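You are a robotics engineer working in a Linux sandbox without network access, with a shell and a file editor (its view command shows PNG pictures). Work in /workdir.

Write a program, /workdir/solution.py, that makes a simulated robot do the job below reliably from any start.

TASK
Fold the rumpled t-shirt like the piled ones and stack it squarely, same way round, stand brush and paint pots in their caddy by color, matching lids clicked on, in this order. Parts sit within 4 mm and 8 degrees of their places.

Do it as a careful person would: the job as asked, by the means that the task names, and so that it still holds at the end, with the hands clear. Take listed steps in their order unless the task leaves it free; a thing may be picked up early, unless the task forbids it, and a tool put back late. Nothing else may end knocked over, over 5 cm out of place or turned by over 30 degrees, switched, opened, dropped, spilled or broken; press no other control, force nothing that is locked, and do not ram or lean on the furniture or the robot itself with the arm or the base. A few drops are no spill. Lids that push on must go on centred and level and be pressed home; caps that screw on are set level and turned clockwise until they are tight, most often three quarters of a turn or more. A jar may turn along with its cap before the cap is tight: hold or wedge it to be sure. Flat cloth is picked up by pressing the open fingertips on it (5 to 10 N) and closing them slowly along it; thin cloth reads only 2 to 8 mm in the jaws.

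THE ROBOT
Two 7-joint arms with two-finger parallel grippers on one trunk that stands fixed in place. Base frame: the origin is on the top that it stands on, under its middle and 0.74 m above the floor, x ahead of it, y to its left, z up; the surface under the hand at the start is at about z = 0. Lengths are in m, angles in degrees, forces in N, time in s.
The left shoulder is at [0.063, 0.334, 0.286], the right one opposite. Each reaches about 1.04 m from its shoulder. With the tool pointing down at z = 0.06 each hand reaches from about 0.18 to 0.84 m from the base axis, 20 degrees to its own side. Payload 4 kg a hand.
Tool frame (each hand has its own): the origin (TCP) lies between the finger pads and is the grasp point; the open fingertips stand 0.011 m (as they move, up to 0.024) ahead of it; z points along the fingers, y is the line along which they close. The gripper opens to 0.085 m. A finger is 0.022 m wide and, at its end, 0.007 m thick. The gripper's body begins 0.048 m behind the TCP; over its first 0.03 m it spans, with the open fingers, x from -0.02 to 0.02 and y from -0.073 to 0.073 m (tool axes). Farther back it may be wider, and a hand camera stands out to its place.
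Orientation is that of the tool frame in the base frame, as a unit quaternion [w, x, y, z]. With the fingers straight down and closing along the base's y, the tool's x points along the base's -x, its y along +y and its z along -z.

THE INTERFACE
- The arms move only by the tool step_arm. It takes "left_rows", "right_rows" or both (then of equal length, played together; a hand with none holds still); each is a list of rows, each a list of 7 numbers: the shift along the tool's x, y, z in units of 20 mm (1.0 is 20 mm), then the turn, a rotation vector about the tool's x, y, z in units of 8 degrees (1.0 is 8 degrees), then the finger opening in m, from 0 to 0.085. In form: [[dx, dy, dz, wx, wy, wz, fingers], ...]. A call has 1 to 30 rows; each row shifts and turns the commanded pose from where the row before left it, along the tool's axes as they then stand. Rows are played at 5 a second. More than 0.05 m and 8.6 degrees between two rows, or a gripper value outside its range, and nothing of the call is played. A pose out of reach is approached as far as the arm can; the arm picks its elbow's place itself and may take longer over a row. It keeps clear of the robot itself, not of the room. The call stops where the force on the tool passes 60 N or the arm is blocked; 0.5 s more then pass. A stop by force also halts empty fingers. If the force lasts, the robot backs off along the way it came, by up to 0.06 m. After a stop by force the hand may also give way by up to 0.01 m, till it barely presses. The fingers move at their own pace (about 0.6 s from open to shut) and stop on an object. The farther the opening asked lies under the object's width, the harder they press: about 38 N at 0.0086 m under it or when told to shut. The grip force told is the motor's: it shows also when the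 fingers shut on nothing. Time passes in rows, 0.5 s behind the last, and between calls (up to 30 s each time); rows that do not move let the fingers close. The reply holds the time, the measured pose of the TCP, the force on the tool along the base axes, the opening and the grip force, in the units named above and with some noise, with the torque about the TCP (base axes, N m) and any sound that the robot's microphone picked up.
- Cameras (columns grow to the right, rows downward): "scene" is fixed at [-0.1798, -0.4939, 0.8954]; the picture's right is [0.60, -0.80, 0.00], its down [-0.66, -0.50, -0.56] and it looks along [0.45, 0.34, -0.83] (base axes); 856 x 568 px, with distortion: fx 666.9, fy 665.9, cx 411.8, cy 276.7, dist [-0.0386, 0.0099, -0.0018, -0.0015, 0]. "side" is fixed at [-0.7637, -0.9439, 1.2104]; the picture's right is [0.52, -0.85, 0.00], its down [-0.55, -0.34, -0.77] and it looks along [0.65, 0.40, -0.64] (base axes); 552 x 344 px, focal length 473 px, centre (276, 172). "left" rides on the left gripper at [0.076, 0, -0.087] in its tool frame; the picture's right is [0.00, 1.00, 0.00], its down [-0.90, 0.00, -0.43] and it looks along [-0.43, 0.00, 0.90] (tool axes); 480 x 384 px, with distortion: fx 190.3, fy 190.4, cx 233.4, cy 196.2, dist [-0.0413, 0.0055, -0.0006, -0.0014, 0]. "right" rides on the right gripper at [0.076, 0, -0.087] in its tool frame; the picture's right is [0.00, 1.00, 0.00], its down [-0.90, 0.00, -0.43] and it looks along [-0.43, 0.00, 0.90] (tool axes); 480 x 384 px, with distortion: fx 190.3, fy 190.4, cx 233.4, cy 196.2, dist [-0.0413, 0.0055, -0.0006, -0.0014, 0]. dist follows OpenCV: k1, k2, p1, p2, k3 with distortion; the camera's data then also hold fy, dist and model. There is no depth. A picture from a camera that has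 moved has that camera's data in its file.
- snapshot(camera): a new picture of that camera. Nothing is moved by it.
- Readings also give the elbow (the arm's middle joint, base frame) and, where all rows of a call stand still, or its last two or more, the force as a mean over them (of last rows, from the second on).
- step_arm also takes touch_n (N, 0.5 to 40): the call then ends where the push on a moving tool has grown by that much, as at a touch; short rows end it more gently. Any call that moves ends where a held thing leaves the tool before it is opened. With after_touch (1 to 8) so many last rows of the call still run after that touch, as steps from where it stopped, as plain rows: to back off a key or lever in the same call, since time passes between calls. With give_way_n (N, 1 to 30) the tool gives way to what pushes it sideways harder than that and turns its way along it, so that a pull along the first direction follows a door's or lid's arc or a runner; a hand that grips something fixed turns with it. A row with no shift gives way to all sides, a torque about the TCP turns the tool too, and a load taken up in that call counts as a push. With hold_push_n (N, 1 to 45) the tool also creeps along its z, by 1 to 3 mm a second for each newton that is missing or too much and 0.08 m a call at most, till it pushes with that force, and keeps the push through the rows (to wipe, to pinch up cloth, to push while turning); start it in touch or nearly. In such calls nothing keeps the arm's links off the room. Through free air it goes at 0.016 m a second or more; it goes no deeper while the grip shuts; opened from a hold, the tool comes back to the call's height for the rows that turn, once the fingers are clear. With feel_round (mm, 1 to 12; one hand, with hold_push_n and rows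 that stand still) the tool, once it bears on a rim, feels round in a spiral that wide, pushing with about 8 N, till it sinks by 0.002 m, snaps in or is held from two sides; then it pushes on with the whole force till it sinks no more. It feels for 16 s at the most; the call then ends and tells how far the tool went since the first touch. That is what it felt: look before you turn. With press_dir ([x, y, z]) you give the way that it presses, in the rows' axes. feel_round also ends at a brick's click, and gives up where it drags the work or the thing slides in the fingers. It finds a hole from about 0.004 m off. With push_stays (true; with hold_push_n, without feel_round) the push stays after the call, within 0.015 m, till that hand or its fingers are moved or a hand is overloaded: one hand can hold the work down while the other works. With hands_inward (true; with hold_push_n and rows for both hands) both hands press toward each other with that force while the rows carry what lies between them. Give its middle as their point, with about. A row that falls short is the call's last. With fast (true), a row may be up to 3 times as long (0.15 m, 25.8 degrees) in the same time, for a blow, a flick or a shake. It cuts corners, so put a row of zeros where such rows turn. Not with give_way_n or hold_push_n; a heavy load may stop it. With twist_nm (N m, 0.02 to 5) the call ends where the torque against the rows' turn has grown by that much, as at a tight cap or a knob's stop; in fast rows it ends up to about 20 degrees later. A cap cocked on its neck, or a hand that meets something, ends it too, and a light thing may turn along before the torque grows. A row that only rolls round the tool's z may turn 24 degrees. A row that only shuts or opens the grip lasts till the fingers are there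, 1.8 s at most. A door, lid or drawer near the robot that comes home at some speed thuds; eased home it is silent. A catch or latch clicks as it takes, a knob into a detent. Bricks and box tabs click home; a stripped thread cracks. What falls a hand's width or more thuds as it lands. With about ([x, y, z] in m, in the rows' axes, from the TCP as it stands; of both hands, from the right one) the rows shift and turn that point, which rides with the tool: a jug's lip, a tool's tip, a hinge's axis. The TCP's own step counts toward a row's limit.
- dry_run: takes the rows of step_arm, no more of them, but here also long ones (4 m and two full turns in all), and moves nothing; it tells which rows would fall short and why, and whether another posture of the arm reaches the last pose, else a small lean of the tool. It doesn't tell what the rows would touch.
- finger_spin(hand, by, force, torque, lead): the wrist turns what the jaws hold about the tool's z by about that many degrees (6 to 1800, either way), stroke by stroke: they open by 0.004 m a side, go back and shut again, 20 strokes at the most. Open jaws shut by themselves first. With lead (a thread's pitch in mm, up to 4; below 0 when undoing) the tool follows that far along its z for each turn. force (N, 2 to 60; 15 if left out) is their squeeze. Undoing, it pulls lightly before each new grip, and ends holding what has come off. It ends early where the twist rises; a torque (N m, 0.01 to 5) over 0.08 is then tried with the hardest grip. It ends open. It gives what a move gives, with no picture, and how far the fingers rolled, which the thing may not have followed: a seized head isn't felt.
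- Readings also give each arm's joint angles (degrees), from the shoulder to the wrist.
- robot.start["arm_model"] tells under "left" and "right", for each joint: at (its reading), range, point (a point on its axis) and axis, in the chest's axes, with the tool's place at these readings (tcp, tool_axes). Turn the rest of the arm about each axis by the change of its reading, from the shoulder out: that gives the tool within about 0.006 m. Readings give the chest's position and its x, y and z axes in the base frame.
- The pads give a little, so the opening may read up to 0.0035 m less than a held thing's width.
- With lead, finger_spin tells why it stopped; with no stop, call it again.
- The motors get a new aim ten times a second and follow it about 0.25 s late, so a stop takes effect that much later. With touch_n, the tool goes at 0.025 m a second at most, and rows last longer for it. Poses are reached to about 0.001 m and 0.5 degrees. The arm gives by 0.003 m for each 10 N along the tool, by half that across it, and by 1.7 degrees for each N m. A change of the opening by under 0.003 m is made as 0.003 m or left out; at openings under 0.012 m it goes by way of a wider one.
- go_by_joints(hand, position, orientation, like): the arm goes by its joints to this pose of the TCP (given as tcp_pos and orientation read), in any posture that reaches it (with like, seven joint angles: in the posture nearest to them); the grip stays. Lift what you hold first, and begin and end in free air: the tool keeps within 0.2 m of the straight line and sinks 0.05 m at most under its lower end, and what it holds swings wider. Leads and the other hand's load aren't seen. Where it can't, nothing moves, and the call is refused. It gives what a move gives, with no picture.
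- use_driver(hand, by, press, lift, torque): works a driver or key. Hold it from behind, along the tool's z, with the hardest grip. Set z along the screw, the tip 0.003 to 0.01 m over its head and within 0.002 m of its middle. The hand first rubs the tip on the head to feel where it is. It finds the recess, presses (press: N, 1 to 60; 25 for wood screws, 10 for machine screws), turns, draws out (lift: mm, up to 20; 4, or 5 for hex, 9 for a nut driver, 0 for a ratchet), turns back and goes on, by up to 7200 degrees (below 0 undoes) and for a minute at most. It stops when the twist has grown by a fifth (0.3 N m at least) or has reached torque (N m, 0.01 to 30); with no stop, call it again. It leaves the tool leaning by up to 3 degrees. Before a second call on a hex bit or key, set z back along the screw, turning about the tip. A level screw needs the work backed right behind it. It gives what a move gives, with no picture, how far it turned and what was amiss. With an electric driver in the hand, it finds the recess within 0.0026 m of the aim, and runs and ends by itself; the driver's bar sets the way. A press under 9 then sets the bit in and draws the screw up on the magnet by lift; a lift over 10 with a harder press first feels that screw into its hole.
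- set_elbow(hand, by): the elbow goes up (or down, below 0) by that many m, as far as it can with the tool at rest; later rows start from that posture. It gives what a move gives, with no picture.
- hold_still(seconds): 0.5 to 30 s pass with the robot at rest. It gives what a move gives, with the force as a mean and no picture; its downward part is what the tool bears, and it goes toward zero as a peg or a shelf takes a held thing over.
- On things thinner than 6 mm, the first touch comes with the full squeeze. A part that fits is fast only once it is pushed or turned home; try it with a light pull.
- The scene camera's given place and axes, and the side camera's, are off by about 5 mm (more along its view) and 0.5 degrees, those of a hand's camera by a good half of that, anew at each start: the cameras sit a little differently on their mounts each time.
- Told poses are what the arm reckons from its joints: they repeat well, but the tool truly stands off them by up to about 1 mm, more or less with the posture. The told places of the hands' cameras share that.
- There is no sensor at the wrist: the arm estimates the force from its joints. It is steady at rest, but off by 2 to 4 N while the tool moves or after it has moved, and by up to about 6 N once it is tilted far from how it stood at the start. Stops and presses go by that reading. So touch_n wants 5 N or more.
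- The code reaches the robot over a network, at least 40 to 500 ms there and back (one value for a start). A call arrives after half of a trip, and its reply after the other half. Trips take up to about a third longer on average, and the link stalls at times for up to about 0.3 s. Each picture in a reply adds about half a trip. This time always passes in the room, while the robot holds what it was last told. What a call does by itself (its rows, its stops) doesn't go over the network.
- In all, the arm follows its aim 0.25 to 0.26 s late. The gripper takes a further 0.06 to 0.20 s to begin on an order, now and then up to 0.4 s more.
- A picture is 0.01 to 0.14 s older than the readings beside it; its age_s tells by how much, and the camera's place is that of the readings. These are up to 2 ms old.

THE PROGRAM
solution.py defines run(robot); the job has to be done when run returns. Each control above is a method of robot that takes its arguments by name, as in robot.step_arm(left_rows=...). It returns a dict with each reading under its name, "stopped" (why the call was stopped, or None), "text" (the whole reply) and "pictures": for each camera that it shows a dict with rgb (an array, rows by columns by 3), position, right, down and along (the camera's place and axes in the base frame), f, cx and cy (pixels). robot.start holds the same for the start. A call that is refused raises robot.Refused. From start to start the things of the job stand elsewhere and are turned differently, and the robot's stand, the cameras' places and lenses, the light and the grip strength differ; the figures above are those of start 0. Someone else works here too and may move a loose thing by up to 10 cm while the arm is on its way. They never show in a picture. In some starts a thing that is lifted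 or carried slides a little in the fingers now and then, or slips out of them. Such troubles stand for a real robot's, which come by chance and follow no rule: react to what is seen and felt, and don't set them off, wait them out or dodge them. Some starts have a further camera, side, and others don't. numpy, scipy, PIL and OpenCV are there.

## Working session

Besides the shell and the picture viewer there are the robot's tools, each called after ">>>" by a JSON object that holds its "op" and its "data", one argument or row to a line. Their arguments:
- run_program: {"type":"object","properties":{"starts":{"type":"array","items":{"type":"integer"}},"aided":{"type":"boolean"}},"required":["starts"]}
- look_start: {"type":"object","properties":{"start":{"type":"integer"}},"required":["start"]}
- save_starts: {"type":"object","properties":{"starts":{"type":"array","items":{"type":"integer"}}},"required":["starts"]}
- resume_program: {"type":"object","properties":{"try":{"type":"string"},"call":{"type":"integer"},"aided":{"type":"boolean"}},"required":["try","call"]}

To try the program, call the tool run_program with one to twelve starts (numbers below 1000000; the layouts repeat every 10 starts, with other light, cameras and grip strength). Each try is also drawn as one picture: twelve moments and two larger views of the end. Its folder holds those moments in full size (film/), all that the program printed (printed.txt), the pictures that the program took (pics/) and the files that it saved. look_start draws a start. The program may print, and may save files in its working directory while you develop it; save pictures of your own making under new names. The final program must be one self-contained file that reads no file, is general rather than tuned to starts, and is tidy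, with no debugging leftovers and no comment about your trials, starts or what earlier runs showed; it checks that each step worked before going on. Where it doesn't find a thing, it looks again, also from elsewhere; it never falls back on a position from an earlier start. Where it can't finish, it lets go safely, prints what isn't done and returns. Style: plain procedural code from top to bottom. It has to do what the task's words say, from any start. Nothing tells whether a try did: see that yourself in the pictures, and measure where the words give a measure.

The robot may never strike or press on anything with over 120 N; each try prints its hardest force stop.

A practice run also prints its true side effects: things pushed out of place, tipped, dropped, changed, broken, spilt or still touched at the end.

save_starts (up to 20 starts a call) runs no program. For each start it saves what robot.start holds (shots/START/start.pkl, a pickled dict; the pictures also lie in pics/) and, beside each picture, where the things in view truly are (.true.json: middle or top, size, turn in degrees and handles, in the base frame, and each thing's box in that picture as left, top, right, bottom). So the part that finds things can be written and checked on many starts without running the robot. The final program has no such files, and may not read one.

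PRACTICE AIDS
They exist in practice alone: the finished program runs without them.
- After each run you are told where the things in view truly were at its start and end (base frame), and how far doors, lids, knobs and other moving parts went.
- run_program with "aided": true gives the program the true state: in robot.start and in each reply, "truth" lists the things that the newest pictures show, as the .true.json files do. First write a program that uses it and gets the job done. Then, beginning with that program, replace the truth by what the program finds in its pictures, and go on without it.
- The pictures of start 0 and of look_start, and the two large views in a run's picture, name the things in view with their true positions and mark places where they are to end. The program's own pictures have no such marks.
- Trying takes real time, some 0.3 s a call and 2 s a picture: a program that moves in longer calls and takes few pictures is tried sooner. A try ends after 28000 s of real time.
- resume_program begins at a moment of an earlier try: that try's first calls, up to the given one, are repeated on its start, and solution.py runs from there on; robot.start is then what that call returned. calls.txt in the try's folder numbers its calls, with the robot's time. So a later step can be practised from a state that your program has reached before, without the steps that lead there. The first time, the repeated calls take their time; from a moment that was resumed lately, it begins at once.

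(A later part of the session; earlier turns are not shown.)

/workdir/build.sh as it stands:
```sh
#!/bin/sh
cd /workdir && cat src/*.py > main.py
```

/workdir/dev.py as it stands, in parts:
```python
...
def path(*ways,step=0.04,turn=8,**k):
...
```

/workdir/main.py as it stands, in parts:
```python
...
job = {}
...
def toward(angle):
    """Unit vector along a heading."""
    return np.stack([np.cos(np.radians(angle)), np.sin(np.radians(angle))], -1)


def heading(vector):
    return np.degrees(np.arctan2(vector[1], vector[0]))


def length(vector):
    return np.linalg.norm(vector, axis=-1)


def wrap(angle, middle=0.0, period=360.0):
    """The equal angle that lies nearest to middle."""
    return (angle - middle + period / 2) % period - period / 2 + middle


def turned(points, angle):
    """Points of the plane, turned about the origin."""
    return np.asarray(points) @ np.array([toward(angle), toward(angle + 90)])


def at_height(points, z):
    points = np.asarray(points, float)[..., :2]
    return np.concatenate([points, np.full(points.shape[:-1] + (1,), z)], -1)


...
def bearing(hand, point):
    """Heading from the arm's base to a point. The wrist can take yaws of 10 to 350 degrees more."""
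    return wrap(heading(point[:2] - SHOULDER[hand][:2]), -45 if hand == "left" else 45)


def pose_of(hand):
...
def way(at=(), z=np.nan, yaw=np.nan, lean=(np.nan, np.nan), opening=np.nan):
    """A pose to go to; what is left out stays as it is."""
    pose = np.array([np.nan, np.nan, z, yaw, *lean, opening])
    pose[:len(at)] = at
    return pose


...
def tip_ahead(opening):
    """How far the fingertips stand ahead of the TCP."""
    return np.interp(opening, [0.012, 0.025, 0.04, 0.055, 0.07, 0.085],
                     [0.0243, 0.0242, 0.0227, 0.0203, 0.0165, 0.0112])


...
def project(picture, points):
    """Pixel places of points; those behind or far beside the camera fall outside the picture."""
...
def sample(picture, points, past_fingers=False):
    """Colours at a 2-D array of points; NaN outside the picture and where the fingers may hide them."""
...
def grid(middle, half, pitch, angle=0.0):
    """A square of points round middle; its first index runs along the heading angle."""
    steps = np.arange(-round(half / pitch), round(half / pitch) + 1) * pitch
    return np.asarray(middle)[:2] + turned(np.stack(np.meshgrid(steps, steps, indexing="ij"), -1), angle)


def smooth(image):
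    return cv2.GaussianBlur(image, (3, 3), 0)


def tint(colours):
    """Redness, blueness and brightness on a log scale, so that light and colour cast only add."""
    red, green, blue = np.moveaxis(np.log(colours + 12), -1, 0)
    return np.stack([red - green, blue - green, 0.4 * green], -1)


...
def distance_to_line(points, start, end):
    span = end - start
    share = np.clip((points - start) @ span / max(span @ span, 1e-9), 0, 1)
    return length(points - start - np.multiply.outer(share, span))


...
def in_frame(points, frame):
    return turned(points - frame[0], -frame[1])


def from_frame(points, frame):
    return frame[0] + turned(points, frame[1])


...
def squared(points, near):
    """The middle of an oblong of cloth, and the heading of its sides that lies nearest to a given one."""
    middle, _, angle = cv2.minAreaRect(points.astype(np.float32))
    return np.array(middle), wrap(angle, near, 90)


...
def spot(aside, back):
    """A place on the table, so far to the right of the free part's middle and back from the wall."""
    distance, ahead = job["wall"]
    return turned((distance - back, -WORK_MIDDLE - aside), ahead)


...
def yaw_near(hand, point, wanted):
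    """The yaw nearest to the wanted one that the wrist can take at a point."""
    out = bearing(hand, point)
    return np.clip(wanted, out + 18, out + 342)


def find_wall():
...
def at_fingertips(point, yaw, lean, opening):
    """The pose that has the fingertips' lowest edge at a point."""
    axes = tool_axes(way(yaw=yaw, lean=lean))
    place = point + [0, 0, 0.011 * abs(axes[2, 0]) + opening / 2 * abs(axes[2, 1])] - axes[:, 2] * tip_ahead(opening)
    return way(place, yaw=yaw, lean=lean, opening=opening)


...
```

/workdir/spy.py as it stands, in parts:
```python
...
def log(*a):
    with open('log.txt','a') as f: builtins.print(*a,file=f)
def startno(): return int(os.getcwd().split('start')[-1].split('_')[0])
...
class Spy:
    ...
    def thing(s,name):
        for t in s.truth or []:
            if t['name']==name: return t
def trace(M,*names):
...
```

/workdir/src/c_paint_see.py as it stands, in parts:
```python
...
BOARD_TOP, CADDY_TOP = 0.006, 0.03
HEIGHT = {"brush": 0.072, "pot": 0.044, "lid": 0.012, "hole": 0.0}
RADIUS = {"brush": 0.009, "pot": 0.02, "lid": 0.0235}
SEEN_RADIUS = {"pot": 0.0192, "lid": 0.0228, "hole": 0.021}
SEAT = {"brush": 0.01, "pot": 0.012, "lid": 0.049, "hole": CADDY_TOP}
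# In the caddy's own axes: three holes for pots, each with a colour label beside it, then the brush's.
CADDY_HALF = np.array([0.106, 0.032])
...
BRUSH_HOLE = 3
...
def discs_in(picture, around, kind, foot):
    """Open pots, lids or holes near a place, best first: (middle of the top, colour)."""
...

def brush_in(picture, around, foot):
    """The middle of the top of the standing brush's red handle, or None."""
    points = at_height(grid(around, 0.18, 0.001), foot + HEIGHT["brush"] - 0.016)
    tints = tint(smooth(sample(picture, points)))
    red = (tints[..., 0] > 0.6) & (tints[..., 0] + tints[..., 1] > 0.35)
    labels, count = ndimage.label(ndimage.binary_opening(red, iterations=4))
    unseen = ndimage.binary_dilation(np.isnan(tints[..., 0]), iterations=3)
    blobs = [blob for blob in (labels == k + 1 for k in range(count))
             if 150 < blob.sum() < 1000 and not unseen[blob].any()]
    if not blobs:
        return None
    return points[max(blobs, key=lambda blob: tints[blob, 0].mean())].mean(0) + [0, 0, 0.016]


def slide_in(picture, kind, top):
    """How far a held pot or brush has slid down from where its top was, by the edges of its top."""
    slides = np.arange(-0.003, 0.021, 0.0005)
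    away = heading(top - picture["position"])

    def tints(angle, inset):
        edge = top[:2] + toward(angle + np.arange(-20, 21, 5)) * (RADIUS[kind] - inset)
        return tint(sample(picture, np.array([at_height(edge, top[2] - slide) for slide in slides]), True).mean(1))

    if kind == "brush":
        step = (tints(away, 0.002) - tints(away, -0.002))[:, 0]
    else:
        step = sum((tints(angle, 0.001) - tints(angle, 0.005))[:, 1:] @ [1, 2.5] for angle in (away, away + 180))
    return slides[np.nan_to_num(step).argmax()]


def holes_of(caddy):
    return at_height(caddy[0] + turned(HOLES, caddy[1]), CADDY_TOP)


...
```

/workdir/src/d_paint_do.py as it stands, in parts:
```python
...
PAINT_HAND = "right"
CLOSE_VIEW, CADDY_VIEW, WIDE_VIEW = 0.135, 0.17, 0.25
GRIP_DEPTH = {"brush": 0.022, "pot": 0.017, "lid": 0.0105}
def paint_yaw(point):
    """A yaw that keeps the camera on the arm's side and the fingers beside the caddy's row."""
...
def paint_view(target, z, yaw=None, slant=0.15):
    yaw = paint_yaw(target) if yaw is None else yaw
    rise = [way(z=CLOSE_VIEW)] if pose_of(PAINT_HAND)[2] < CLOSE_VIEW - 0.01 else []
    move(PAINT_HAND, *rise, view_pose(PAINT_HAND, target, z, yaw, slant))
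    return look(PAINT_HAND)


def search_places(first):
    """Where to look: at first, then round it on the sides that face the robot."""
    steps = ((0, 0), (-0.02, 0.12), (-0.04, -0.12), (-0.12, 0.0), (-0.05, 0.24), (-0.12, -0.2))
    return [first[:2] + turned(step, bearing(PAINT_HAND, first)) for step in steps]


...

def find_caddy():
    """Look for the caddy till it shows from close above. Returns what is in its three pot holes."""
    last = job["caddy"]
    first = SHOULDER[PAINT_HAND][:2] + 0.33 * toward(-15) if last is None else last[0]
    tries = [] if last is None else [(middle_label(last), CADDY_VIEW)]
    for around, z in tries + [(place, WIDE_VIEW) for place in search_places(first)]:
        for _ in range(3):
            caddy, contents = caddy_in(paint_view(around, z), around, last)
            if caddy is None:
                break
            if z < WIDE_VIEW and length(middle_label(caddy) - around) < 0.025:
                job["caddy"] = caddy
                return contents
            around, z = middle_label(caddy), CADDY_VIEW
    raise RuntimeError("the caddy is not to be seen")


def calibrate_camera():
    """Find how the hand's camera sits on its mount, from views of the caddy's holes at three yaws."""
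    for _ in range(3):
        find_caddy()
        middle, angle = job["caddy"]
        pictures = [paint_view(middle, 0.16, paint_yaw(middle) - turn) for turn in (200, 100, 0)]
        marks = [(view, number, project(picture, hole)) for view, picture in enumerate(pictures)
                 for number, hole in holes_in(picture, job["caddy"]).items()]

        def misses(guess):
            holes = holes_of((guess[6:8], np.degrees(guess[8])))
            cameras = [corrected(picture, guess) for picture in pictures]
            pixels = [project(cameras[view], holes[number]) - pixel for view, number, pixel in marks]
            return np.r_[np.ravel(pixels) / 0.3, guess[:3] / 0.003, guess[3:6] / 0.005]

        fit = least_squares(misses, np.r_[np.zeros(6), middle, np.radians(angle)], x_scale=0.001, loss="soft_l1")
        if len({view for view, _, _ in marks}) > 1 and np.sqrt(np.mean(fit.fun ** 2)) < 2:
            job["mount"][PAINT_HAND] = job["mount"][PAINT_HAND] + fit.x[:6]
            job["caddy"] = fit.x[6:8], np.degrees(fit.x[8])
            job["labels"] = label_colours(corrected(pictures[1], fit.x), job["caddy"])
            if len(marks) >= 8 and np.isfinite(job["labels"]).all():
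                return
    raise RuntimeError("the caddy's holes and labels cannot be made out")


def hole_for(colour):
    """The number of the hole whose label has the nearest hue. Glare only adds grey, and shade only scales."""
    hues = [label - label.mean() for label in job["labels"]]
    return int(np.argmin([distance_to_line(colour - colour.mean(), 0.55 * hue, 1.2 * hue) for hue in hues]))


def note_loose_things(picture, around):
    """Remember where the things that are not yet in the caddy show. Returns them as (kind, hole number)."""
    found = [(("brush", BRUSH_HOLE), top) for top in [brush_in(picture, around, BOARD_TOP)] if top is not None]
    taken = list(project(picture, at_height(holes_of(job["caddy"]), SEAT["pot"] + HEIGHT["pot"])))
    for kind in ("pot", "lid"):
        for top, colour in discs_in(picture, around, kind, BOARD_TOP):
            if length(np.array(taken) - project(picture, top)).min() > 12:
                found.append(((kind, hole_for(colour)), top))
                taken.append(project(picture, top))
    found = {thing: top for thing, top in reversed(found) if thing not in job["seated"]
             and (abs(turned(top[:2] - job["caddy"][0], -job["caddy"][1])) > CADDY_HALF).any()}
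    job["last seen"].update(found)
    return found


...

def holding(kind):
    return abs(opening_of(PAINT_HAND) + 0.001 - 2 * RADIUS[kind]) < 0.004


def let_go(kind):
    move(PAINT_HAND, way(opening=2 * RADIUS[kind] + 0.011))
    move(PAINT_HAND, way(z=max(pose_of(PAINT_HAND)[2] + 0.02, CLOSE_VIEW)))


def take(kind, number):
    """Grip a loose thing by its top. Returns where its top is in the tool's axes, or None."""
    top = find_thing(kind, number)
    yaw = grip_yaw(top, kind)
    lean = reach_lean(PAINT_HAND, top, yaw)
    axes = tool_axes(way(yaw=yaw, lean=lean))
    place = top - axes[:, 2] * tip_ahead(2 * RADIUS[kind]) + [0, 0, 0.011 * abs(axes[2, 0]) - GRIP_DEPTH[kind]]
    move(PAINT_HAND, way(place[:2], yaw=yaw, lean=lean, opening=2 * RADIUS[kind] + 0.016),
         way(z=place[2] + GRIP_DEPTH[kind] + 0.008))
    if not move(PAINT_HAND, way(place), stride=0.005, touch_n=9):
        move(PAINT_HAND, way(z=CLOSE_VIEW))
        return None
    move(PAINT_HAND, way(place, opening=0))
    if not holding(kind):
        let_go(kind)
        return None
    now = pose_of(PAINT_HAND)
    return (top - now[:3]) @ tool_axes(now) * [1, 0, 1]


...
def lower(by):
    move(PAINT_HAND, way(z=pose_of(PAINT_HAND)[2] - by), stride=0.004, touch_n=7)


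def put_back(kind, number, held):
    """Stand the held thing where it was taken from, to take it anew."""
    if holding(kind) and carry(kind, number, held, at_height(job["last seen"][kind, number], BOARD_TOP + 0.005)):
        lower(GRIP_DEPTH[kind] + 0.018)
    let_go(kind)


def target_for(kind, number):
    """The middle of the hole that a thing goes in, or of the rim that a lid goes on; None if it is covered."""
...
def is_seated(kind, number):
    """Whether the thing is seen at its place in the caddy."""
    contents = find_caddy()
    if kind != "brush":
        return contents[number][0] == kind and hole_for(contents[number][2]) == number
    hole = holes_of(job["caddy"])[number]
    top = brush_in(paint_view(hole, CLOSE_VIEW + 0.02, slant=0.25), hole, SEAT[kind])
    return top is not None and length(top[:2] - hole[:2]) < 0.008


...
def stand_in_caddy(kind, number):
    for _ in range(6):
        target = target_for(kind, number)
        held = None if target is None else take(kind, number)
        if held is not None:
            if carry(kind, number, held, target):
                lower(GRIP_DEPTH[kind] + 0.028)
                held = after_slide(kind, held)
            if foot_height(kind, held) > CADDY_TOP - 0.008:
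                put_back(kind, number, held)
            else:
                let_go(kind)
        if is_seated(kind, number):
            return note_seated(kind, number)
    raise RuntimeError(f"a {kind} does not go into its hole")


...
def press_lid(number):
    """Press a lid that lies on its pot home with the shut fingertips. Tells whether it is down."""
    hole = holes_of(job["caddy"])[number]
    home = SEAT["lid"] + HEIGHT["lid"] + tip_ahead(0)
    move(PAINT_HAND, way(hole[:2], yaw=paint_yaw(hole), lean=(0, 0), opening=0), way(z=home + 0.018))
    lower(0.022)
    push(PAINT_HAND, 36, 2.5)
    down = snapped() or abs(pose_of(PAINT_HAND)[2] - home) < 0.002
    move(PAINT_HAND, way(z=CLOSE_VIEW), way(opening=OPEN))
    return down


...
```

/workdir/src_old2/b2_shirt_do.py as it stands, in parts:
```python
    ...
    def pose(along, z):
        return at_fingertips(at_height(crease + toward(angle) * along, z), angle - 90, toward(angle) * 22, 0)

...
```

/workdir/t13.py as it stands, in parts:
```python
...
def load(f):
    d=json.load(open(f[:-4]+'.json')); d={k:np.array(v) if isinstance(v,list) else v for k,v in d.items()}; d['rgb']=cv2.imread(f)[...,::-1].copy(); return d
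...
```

View /workdir/v/a.png

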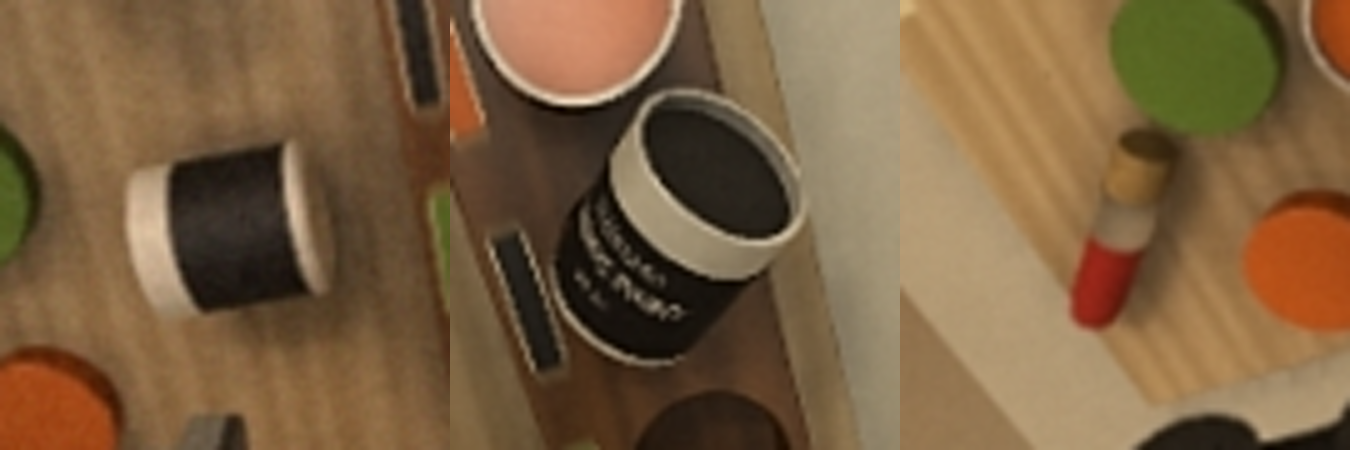

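```bash
cd /workdir; cp -r src src_old6; cat src/b1_shirt_see.py | sed -n 1,145p
```

```text
# ---------------------------------------------------------------- seeing the shirt

CLOTH_PITCH = 0.0025
HEM_WIDTH, SHIRT_LENGTH = 0.29, 0.395
NEAREST_HANDS = 0.16


def wall_in(picture):
    """The table's edge at the wall ahead, as (distance, heading), or None."""
    places = np.stack(np.meshgrid(np.arange(0.34, 0.8, 0.002), np.arange(-0.5, 0.1, 0.01), indexing="ij"), -1)
    edges = []
    for angle in range(15, 76):
        light = np.log(sample(picture, at_height(turned(places, angle), 0)).mean(2) + 12)
        drop = np.nan_to_num(np.minimum(light[:-6] - light[6:], 0.4)).mean(1)
        edges.append((drop.max(), places[drop.argmax() + 3, 0, 0], angle))
    return max(edges)[1:] if max(edges)[0] > 0.09 else None


def pieces_in(picture, around, z):
    """The pieces of shirt cloth near a place.

    Each has the points that it covers at height z, those of its print, those that lie in the
    shade of a crease, and whether all of it is in view.
    """
    points = grid(around, 0.4, CLOTH_PITCH)
    tints = tint(sample(picture, at_height(points, z)))
    unseen = ndimage.binary_dilation(np.isnan(tints[..., 0]), iterations=3, border_value=1)
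    tints = np.nan_to_num(tints - np.nanmedian(tints, (0, 1)))
    purple = (tints[..., 1] > 0.25) & (tints[..., 0] > 0.08)
    orange = (tints[..., 0] > 0.4) & (tints[..., 1] < -0.25)
    creased = ndimage.median_filter(tints[..., 2], 11) - ndimage.uniform_filter(tints[..., 2], 2) > 0.05
    labels, count = ndimage.label(ndimage.binary_closing(ndimage.binary_opening(purple)))
    pieces = []
    for blob in (labels == k + 1 for k in range(count)):
        if blob.sum() * CLOTH_PITCH ** 2 > 0.002:
            hull = cv2.convexHull(cv2.findNonZero(blob.astype(np.uint8)))
            printed = ndimage.binary_dilation(cv2.fillConvexPoly(np.zeros(blob.shape), hull, 1), iterations=2) & orange
            whole = ndimage.binary_fill_holes(blob | ndimage.binary_closing(blob | printed, iterations=2))
            pieces.append({"points": points[whole], "print": points[printed & whole], "whole": not unseen[whole].any(),
                           "creases": points[creased & ndimage.binary_erosion(blob, iterations=3)]})
    return pieces


def area(points):
    return len(points) * CLOTH_PITCH ** 2


def farthest(points, angle):
    """The point that lies farthest toward a heading."""
    along = points @ toward(angle)
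    return points[along > along.max() - CLOTH_PITCH].mean(0)


def inside(points, tip, by):
    """The place that lies a little way into the cloth from a tip of it."""
    inward = points[length(points - tip) < 0.04].mean(0) - tip
    return tip + by * inward / length(inward)


def corners_of(points):
    """The outline's corners, sharpest first, each with its angle."""
    hull = cv2.convexHull(points.astype(np.float32))[:, 0].astype(float)
    angles = [360 * area(points[length(points - tip) < 0.035]) / (np.pi * 0.035 ** 2) for tip in hull]
    corners = []
    for angle, tip in sorted(zip(angles, hull), key=lambda corner: corner[0]):
        if all(length(tip - other) > 0.05 for other, _ in corners):
            corners.append((tip, angle))
    return corners


def farthest_tips(points):
    """The two corners that lie farthest apart."""
    tips = [tip for tip, _ in corners_of(points)]
    return max(itertools.combinations(tips, 2), key=lambda pair: length(pair[0] - pair[1]))


def end_tips(points, angle):
    """The two outer corners of the end that lies toward a heading; sharp ones are preferred.

    If that end is pointed, they are its point and the corner farthest from it.
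    """
    corners = corners_of(points)
    third = (farthest(points, angle) + 2 * farthest(points, angle + 180)) / 3
    at_end = [corner for corner in corners if (corner[0] - third) @ toward(angle) > 0] or corners
    left, point, right = (max(at_end, key=lambda corner: corner[0] @ toward(angle + side) - 0.0012 * max(corner[1], 80))[0]
                          for side in (50, 0, -50))
    if length(left - right) > NEAREST_HANDS:
        return [left, right]
    return [point, max((tip for tip, _ in corners), key=lambda tip: length(tip - point))]


def hem_of(points):
    """The end of the outline that is most like a flat hem: (likeness, heading into the shirt, its two corners)."""
    depth, ends = 0.1, []
    for angle in np.arange(0, 360, 1.5):
        along, across = turned(points, -angle).T
        along = along - np.partition(along, 40)[40]
        strip = across[along < depth]
        middle = np.median(strip)
        shared = area(strip[abs(strip - middle) < HEM_WIDTH / 2])
        ends.append((shared / (area(strip) + HEM_WIDTH * depth - shared), angle))
    likeness, angle = max(ends)
    along = points @ toward(angle)
    strip = points[along < along.min() + depth]
    return likeness, angle, [farthest(strip, angle + 135), farthest(strip, angle - 135)]


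def frame_of(points, angle, corners):
    """The flat shirt's own axes: the middle of its hem, and the heading from there to between its collar's tips."""
    along = points @ toward(angle)
    hem, top = np.mean(corners, 0), points[along > along.max() - 0.025]
    return hem, heading((farthest(top, angle + 12) + farthest(top, angle - 12)) / 2 - hem)


def in_frame(points, frame):
    return turned(points - frame[0], -frame[1])


def from_frame(points, frame):
    return frame[0] + turned(points, frame[1])


def tucked_under(points, frame):
    """How far the flat shirt's hem, a sleeve or its collar is turned under, beyond what does no harm."""
    along, across = in_frame(points, frame).T
    top_width = np.ptp(across[along > along.max() - 0.02])
    return max(0.345 - np.ptp(along), 0.165 - across.max(), 0.165 + across.min(), (top_width - 0.19) / 5)


def squared(points, near):
    """The middle of an oblong of cloth, and the heading of its sides that lies nearest to a given one."""
    middle, _, angle = cv2.minAreaRect(points.astype(np.float32))
    return np.array(middle), wrap(angle, near, 90)


def size_of(piece, frame):
    return np.ptp(in_frame(piece["points"], frame), axis=0)


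def frame_of_pile(pile):
    """The pile's middle and the heading toward its collar. The print is at the other end, on the top shirt's middle line."""
    frame = squared(pile["points"], heading(pile["points"].mean(0) - pile["print"].mean(0)))
    return from_frame([0, in_frame(pile["print"], frame)[:, 1].mean() / 2], frame), frame[1]
```

```bash
cd /workdir; python - <<'E'
import re
p='src/c_paint_see.py'; s=open(p).read()
old=s[s.index('def brush_in('):s.index('def slide_in(')]
new='''def blobs_in(picture, around, z, kind, number):
    """The patches that have the colour of the brush's handle, or of a pot, as points 1 mm apart at height z."""
    points = at_height(grid(around, 0.18, 0.001), z)
    colours = smooth(sample(picture, points))
    if kind == "brush":
        tints = tint(colours)
        painted = (tints[..., 0] > 0.6) & (tints[..., 0] + tints[..., 1] > 0.35)
    else:
        label = job["labels"][number]
        painted = ndimage.binary_closing(distance_to_line(colours, 0.4 * label, 1.3 * label) < 22, iterations=3)
    labels, count = ndimage.label(ndimage.binary_opening(painted, iterations=4))
    unseen = ndimage.binary_dilation(np.isnan(colours[..., 0]), iterations=3)
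    return [points[blob] for blob in (labels == k + 1 for k in range(count)) if not unseen[blob].any()]


def brush_in(picture, around, foot):
    """The middle of the top of the standing brush's red handle, or None."""
    blobs = [blob for blob in blobs_in(picture, around, foot + HEIGHT["brush"] - 0.016, "brush", BRUSH_HOLE)
             if 150 < len(blob) < 1000]
    if not blobs:
        return None
    return max(blobs, key=lambda blob: tint(sample(picture, blob[None]))[..., 0].mean()).mean(0) + [0, 0, 0.016]


def lying_in(picture, around, kind, number):
    """The middle of a pot or the brush that lies on its side, and the heading toward its top; or None.

    Its coloured band gives its axis. The pale collar beside the band is a pot's neck, but the ferrule of the brush.
    """
    z, size, found = ground_at(around) + RADIUS[kind], np.array([BAND[kind], 2 * RADIUS[kind]]), []
    collar = grid((BAND[kind] / 2 + 0.007, 0), 0.003, 0.001)
    for band in blobs_in(picture, around, z, kind, number):
        middle, edge = squared(band[:, :2], 0)
        for angle in edge + np.arange(0, 360, 90):
            misfit = np.ptp(turned(band[:, :2], -angle), axis=0) - size
            near, far = (sample(picture, at_height(from_frame(collar + [beyond, 0], (middle, angle)), z))[..., 2].mean()
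                         for beyond in (0, 0.017))
            if 0.7 < len(band) * 1e-6 / size.prod() < 1.25 and abs(misfit[1]) < 0.005 and near > far:
                found.append((near / far, at_height(from_frame([(HEIGHT[kind] - BAND[kind]) / 3, 0], (middle, angle)), z),
                              angle + 180 * (kind == "brush")))
    found = [each for each in found if ground_at(each[1]) < CADDY_TOP]
    return max(found, key=lambda each: each[0])[1:] if found else None


'''
s=s.replace(old,new)
s=s.replace('''SEAT = {"brush"''','''BAND = {"brush": 0.036, "pot": 0.031}
SEAT = {"brush"''')
open(p,'w').write(s)

p='src/d_paint_do.py'; s=open(p).read()
old=s[s.index('def note_loose_things('):s.index('def holding(')]
new='''def free_place():
    """The place on the bare table where fallen things are stood up."""
    return spot(0.05, 0.3)


def ground_at(place):
    """The height of what a loose thing at a place stands on."""
    if (abs(in_frame(place[:2], job["caddy"])) < CADDY_HALF).all():
        return CADDY_TOP
    return 0.0 if length(place[:2] - free_place()) < 0.08 else BOARD_TOP


def note_loose_things(picture, around):
    """Remember where the things show that are not yet in their holes. Returns them as (kind, hole number)."""
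    foot = ground_at(around)
    found = [(("brush", BRUSH_HOLE), top) for top in [brush_in(picture, around, foot)] if top is not None]
    tops = at_height(holes_of(job["caddy"]), SEAT["pot"] + HEIGHT["pot"])
    taken = [project(picture, tops[number]) for _, number in job["seated"]]
    for kind in ("pot", "lid") if foot < CADDY_TOP else ("pot",):
        for top, colour in discs_in(picture, around, kind, foot):
            if all(length(other - project(picture, top)) > 12 for other in taken):
                found.append(((kind, hole_for(colour)), top))
                taken.append(project(picture, top))
    found = {thing: top for thing, top in reversed(found) if thing not in job["seated"] and ground_at(top) == foot}
    job["last seen"].update(found)
    return found


def find_thing(kind, number):
    """Look for a loose thing till it shows from close above, and stand it up if it lies. Returns the middle of its top."""
    tries = [(job["last seen"][kind, number], CLOSE_VIEW)] if (kind, number) in job["last seen"] else []
    places = search_places(from_frame([0, -0.11], job["caddy"]))
    tries += [(place, WIDE_VIEW) for place in (places[0], job["caddy"][0], *places[1:], free_place())]
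    for around, z in tries:
        for _ in range(6):
            picture = paint_view(around, z)
            top = note_loose_things(picture, around).get((kind, number))
            lying = lying_in(picture, around, kind, number) if kind == "brush" or (kind == "pot" and top is None) else None
            top = top if lying is None else lying[0]
            if top is None:
                break
            if z < WIDE_VIEW and length(top[:2] - around[:2]) < (0.004 if kind == "brush" and lying is None else 0.015):
                if lying is None:
                    return top
                top = stand_up(kind, *lying)
            around, z = top, CLOSE_VIEW
    raise RuntimeError(f"a {kind} is not to be seen")


def grip_yaw(top, kind):
    """The yaw that leaves the fingers most room among the neighbours."""
    neighbours = [(other[:2], RADIUS[each]) for (each, _), other in job["last seen"].items()
                  if (each != "lid" or kind == "lid") and length(other[:2] - top[:2]) > 0.025]
    neighbours += [(from_frame([along, 0], job["caddy"]), CADDY_HALF[1]) for along in np.linspace(-0.08, 0.08, 17)]
    usual = paint_yaw(top)

    def merit(yaw):
        fingers = top[:2] + np.outer(np.outer([-1, 1], RADIUS[kind] + np.array([0.008, 0.02])), toward(yaw + 90))
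        room = min(length(fingers - other).min() - radius for other, radius in neighbours)
        return min(room, 0.012) - 1e-5 * abs(yaw - usual)

    return max([usual, *(bearing(PAINT_HAND, top) + np.arange(170, 341, 5))], key=merit)


'''
s=s.replace(old,new)
s=s.replace('''def take(kind, number):''','''def grip(kind, pose, above):
    """Go down from so far above to a pose, and shut the fingers there. Tells whether they hold the thing."""
    move(PAINT_HAND, way(pose[:2], yaw=pose[3], lean=pose[4:6], opening=2 * RADIUS[kind] + 0.016), way(z=pose[2] + above))
    if not move(PAINT_HAND, way(pose[:3]), stride=0.005, touch_n=9):
        move(PAINT_HAND, way(z=CLOSE_VIEW))
        return False
    move(PAINT_HAND, way(pose[:3], opening=0))
    if holding(kind):
        return True
    let_go(kind)
    return False


def stand_up(kind, middle, angle):
    """Bring a lying thing to the free place, grip it aslant there and turn it upright. Returns where to look for it."""
    width, place = 2 * RADIUS[kind], free_place()
    yaw, free_yaw = yaw_near(PAINT_HAND, middle, wrap(angle, bearing(PAINT_HAND, middle) + 180)), bearing(PAINT_HAND, place) + 270

    def slanted(lean, z, opening=np.nan):
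        return way(at_fingertips(at_height(place, z), free_yaw, lean * toward(free_yaw), width)[:6], opening=opening)

    if not grip(kind, at_fingertips(at_height(middle, ground_at(middle) + 0.003), yaw, (0, 0), width), width + 0.005):
        return middle
    if not move(PAINT_HAND, way(z=CLOSE_VIEW), slanted(0, 0.11), slanted(0, 0.015), stride=0.025):
        let_go(kind)
        return middle
    lower(0.017)
    move(PAINT_HAND, way(opening=width + 0.008))
    move(PAINT_HAND, *[slanted(lean, 0.003) for lean in range(0, -51, -10)])
    move(PAINT_HAND, way(opening=0))
    if holding(kind) and move(PAINT_HAND, slanted(-50, 0.06), slanted(40, 0.06), slanted(40, HEIGHT[kind] / 2 + 0.005)):
        lower(0.025)
    let_go(kind)
    move(PAINT_HAND, way(lean=(0, 0)))
    return place


def take(kind, number):''')
old=s[s.index('    move(PAINT_HAND, way(place[:2], yaw=yaw, lean=lean, opening=2 * RADIUS[kind] + 0.016),'):s.index('    now = pose_of(PAINT_HAND)\n    return (top - now[:3])')]
s=s.replace(old,'''    if not grip(kind, way(place, yaw=yaw, lean=lean), GRIP_DEPTH[kind] + 0.008):
        return None
''')
s=s.replace('''at_height(job["last seen"][kind, number], BOARD_TOP + 0.005)):''','''job["last seen"][kind, number] - [0, 0, HEIGHT[kind] - 0.005]):''')
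s=s.replace('''    for _ in range(6):
        target = target_for(kind, number)
        held = None if target is None else take(kind, number)
''','''    for attempt in range(6):
        target = target_for(kind, number)
        if target is None and attempt > 0:
            target = holes_of(job["caddy"])[number]
        held = None if target is None else take(kind, number)
''')
s=s.replace('''"""Press a lid that lies on its pot home with the shut fingertips. Tells whether it is down."""''','''"""Press a lid that lies on its pot home with both fingertips on its rim. Tells whether it is down."""''')
s=s.replace('''tip_ahead(0)
    move(PAINT_HAND, way(hole[:2], yaw=paint_yaw(hole), lean=(0, 0), opening=0)''','''tip_ahead(0.03)
    move(PAINT_HAND, way(hole[:2], yaw=paint_yaw(hole), lean=(0, 0), opening=0.03)''')
# caddy not fully in view
s=s.replace('''    """Look for the caddy till it shows from close above. Returns what is in its three pot holes."""''','''    """Look for the caddy till it shows from close above. Returns what is in its three pot holes, or None."""''')
s=s.replace('''    raise RuntimeError("the caddy is not to be seen")
''','''    return None
''')
s=s.replace('''        find_caddy()
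        middle, angle''','''        if find_caddy() is None:
            break
        middle, angle''')
s=s.replace('''        return contents[number][0] == kind and''','''        return contents is not None and contents[number][0] == kind and''')
s=s.replace("the caddy's holes and labels cannot be made out","the caddy with its holes and labels cannot be made out")
open(p,'w').write(s)
E
./build.sh; cat > paint.py <<'E'
import sys; sys.path.insert(0,'/workdir')
from devinit import *
trace(M,'is_seated','after_slide','find_thing','take','target_for','calibrate_camera','put_back','press_lid','lying_in','stand_up','grip')
def dropper(thing,f,tilt=None):
    real=M.carry; done=[]
    def carry(kind,number,held,target):
        if (kind,number)!=thing or done: return real(kind,number,held,target)
        done.append(1); mv=M.move
        def move(hand,up,over,**k):
            M.move=mv; now=pose_of(hand); mid=over.copy()
            for i in (0,1,3,4,5): mid[i]=now[i]+f*(over[i]-now[i])
            if tilt is not None:
                mid[4:6]=toward(mid[3]+tilt[0])*tilt[1]; mid[2]=now[2]+0.02; up=up.copy(); up[2]=mid[2]+0.02
            nxt=mid.copy(); nxt[:2]+=toward(heading(over[:2]-now[:2]))*0.012*(tilt is None); nxt[6]=2*RADIUS[kind]+0.012
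            mv(hand,up,mid,nxt,**k); log('DROPPED',thing,f,mid[:2],'goal',over[:2]); mv(hand,way(opening=0.06)); job['opening'][hand]=0.06
            mv(hand,way(z=0.15),way(lean=(0,0)))
            return False
        M.move=move
        return real(kind,number,held,target)
    M.carry=carry
def run(robot):
    robot=Spy(robot)
    def fold():
        find_wall(); move('left',way((0.25,0.3),z=0.3,yaw=135))
    M.fold_shirt=fold; M.free_place=lambda: spot(0.09,0.2)
    VARY(startno()); M.run(robot)
E
cat > solution.py <<'E'
exec(open('/workdir/paint.py').read())
def VARY(n):
    M.close_pots=lambda: None
    dropper(*{140:(('pot',1),0.5),141:(('pot',1),0.65),142:(('pot',1),0.78),144:(('brush',3),0.15),147:(('brush',3),0.92),
      152:(('pot',0),0.1,(180,45)),153:(('pot',2),0.1,(180,45)),154:(('brush',3),0.0,(180,30))}[n])
E
python - <<'E'
import json,glob,numpy as np
for k in range(10):
    f=glob.glob(f'/workdir/shots/{k}/pics/*scene.true.json')
    if not f: continue
    T=json.load(open(f[0])); T=T if isinstance(T,list) else T['things']
    print(k,[(t['name'][:9],t['centre'][:2]) for t in T if t['name'] in('purple t-shirt','orange napkin','paint caddy')], [t['corners'] for t in T if t['name']=='purple t-shirt'][:1])
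E
```

```text
0 [('purple t-', [0.14, -0.099]), ('paint cad', [0.428, -0.371]), ('orange na', [0.737, -0.148])] [[[0.132, -0.201, 0.005], [0.248, -0.108, 0.011], [0.156, -0.008, 0.009], [0.038, -0.066, 0.008]]]
1 [('purple t-', [0.104, -0.134]), ('paint cad', [0.392, -0.407]), ('orange na', [0.701, -0.183])] [[[0.097, -0.236, 0.005], [0.213, -0.143, 0.011], [0.121, -0.043, 0.009], [0.003, -0.102, 0.008]]]
2 [('purple t-', [0.069, -0.169]), ('orange na', [0.666, -0.219])] [[[0.062, -0.272, 0.005], [0.178, -0.179, 0.011], [0.086, -0.079, 0.009], [-0.033, -0.137, 0.008]]]
3 [('purple t-', [0.14, -0.169]), ('paint cad', [0.428, -0.442])] [[[0.132, -0.272, 0.005], [0.248, -0.179, 0.011], [0.156, -0.079, 0.009], [0.038, -0.137, 0.008]]]
4 [('purple t-', [0.14, -0.169]), ('paint cad', [0.428, -0.442]), ('orange na', [0.737, -0.219])] [[[0.132, -0.272, 0.005], [0.248, -0.179, 0.011], [0.156, -0.079, 0.009], [0.038, -0.137, 0.008]]]
5 [('purple t-', [0.14, -0.099]), ('paint cad', [0.428, -0.371])] [[[0.132, -0.201, 0.005], [0.248, -0.108, 0.011], [0.156, -0.008, 0.009], [0.038, -0.066, 0.008]]]
6 [('purple t-', [0.175, -0.134]), ('paint cad', [0.463, -0.407])] [[[0.168, -0.236, 0.005], [0.284, -0.143, 0.011], [0.192, -0.043, 0.009], [0.073, -0.102, 0.008]]]
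7 [('purple t-', [0.069, -0.169])] [[[0.062, -0.272, 0.005], [0.178, -0.179, 0.011], [0.086, -0.079, 0.009], [-0.033, -0.137, 0.008]]]
8 [('purple t-', [0.14, -0.099]), ('paint cad', [0.428, -0.371])] [[[0.132, -0.201, 0.005], [0.248, -0.108, 0.011], [0.156, -0.008, 0.009], [0.038, -0.066, 0.008]]]
9 [('purple t-', [0.069, -0.169]), ('orange na', [0.666, -0.219])] [[[0.062, -0.272, 0.005], [0.178, -0.179, 0.011], [0.086, -0.079, 0.009], [-0.033, -0.137, 0.008]]]
```

```bash
cd /workdir; sed -i 's/; M.free_place=lambda: spot(0.09,0.2)//' paint.py; python -c "import main"
```

```text
(no output)
```

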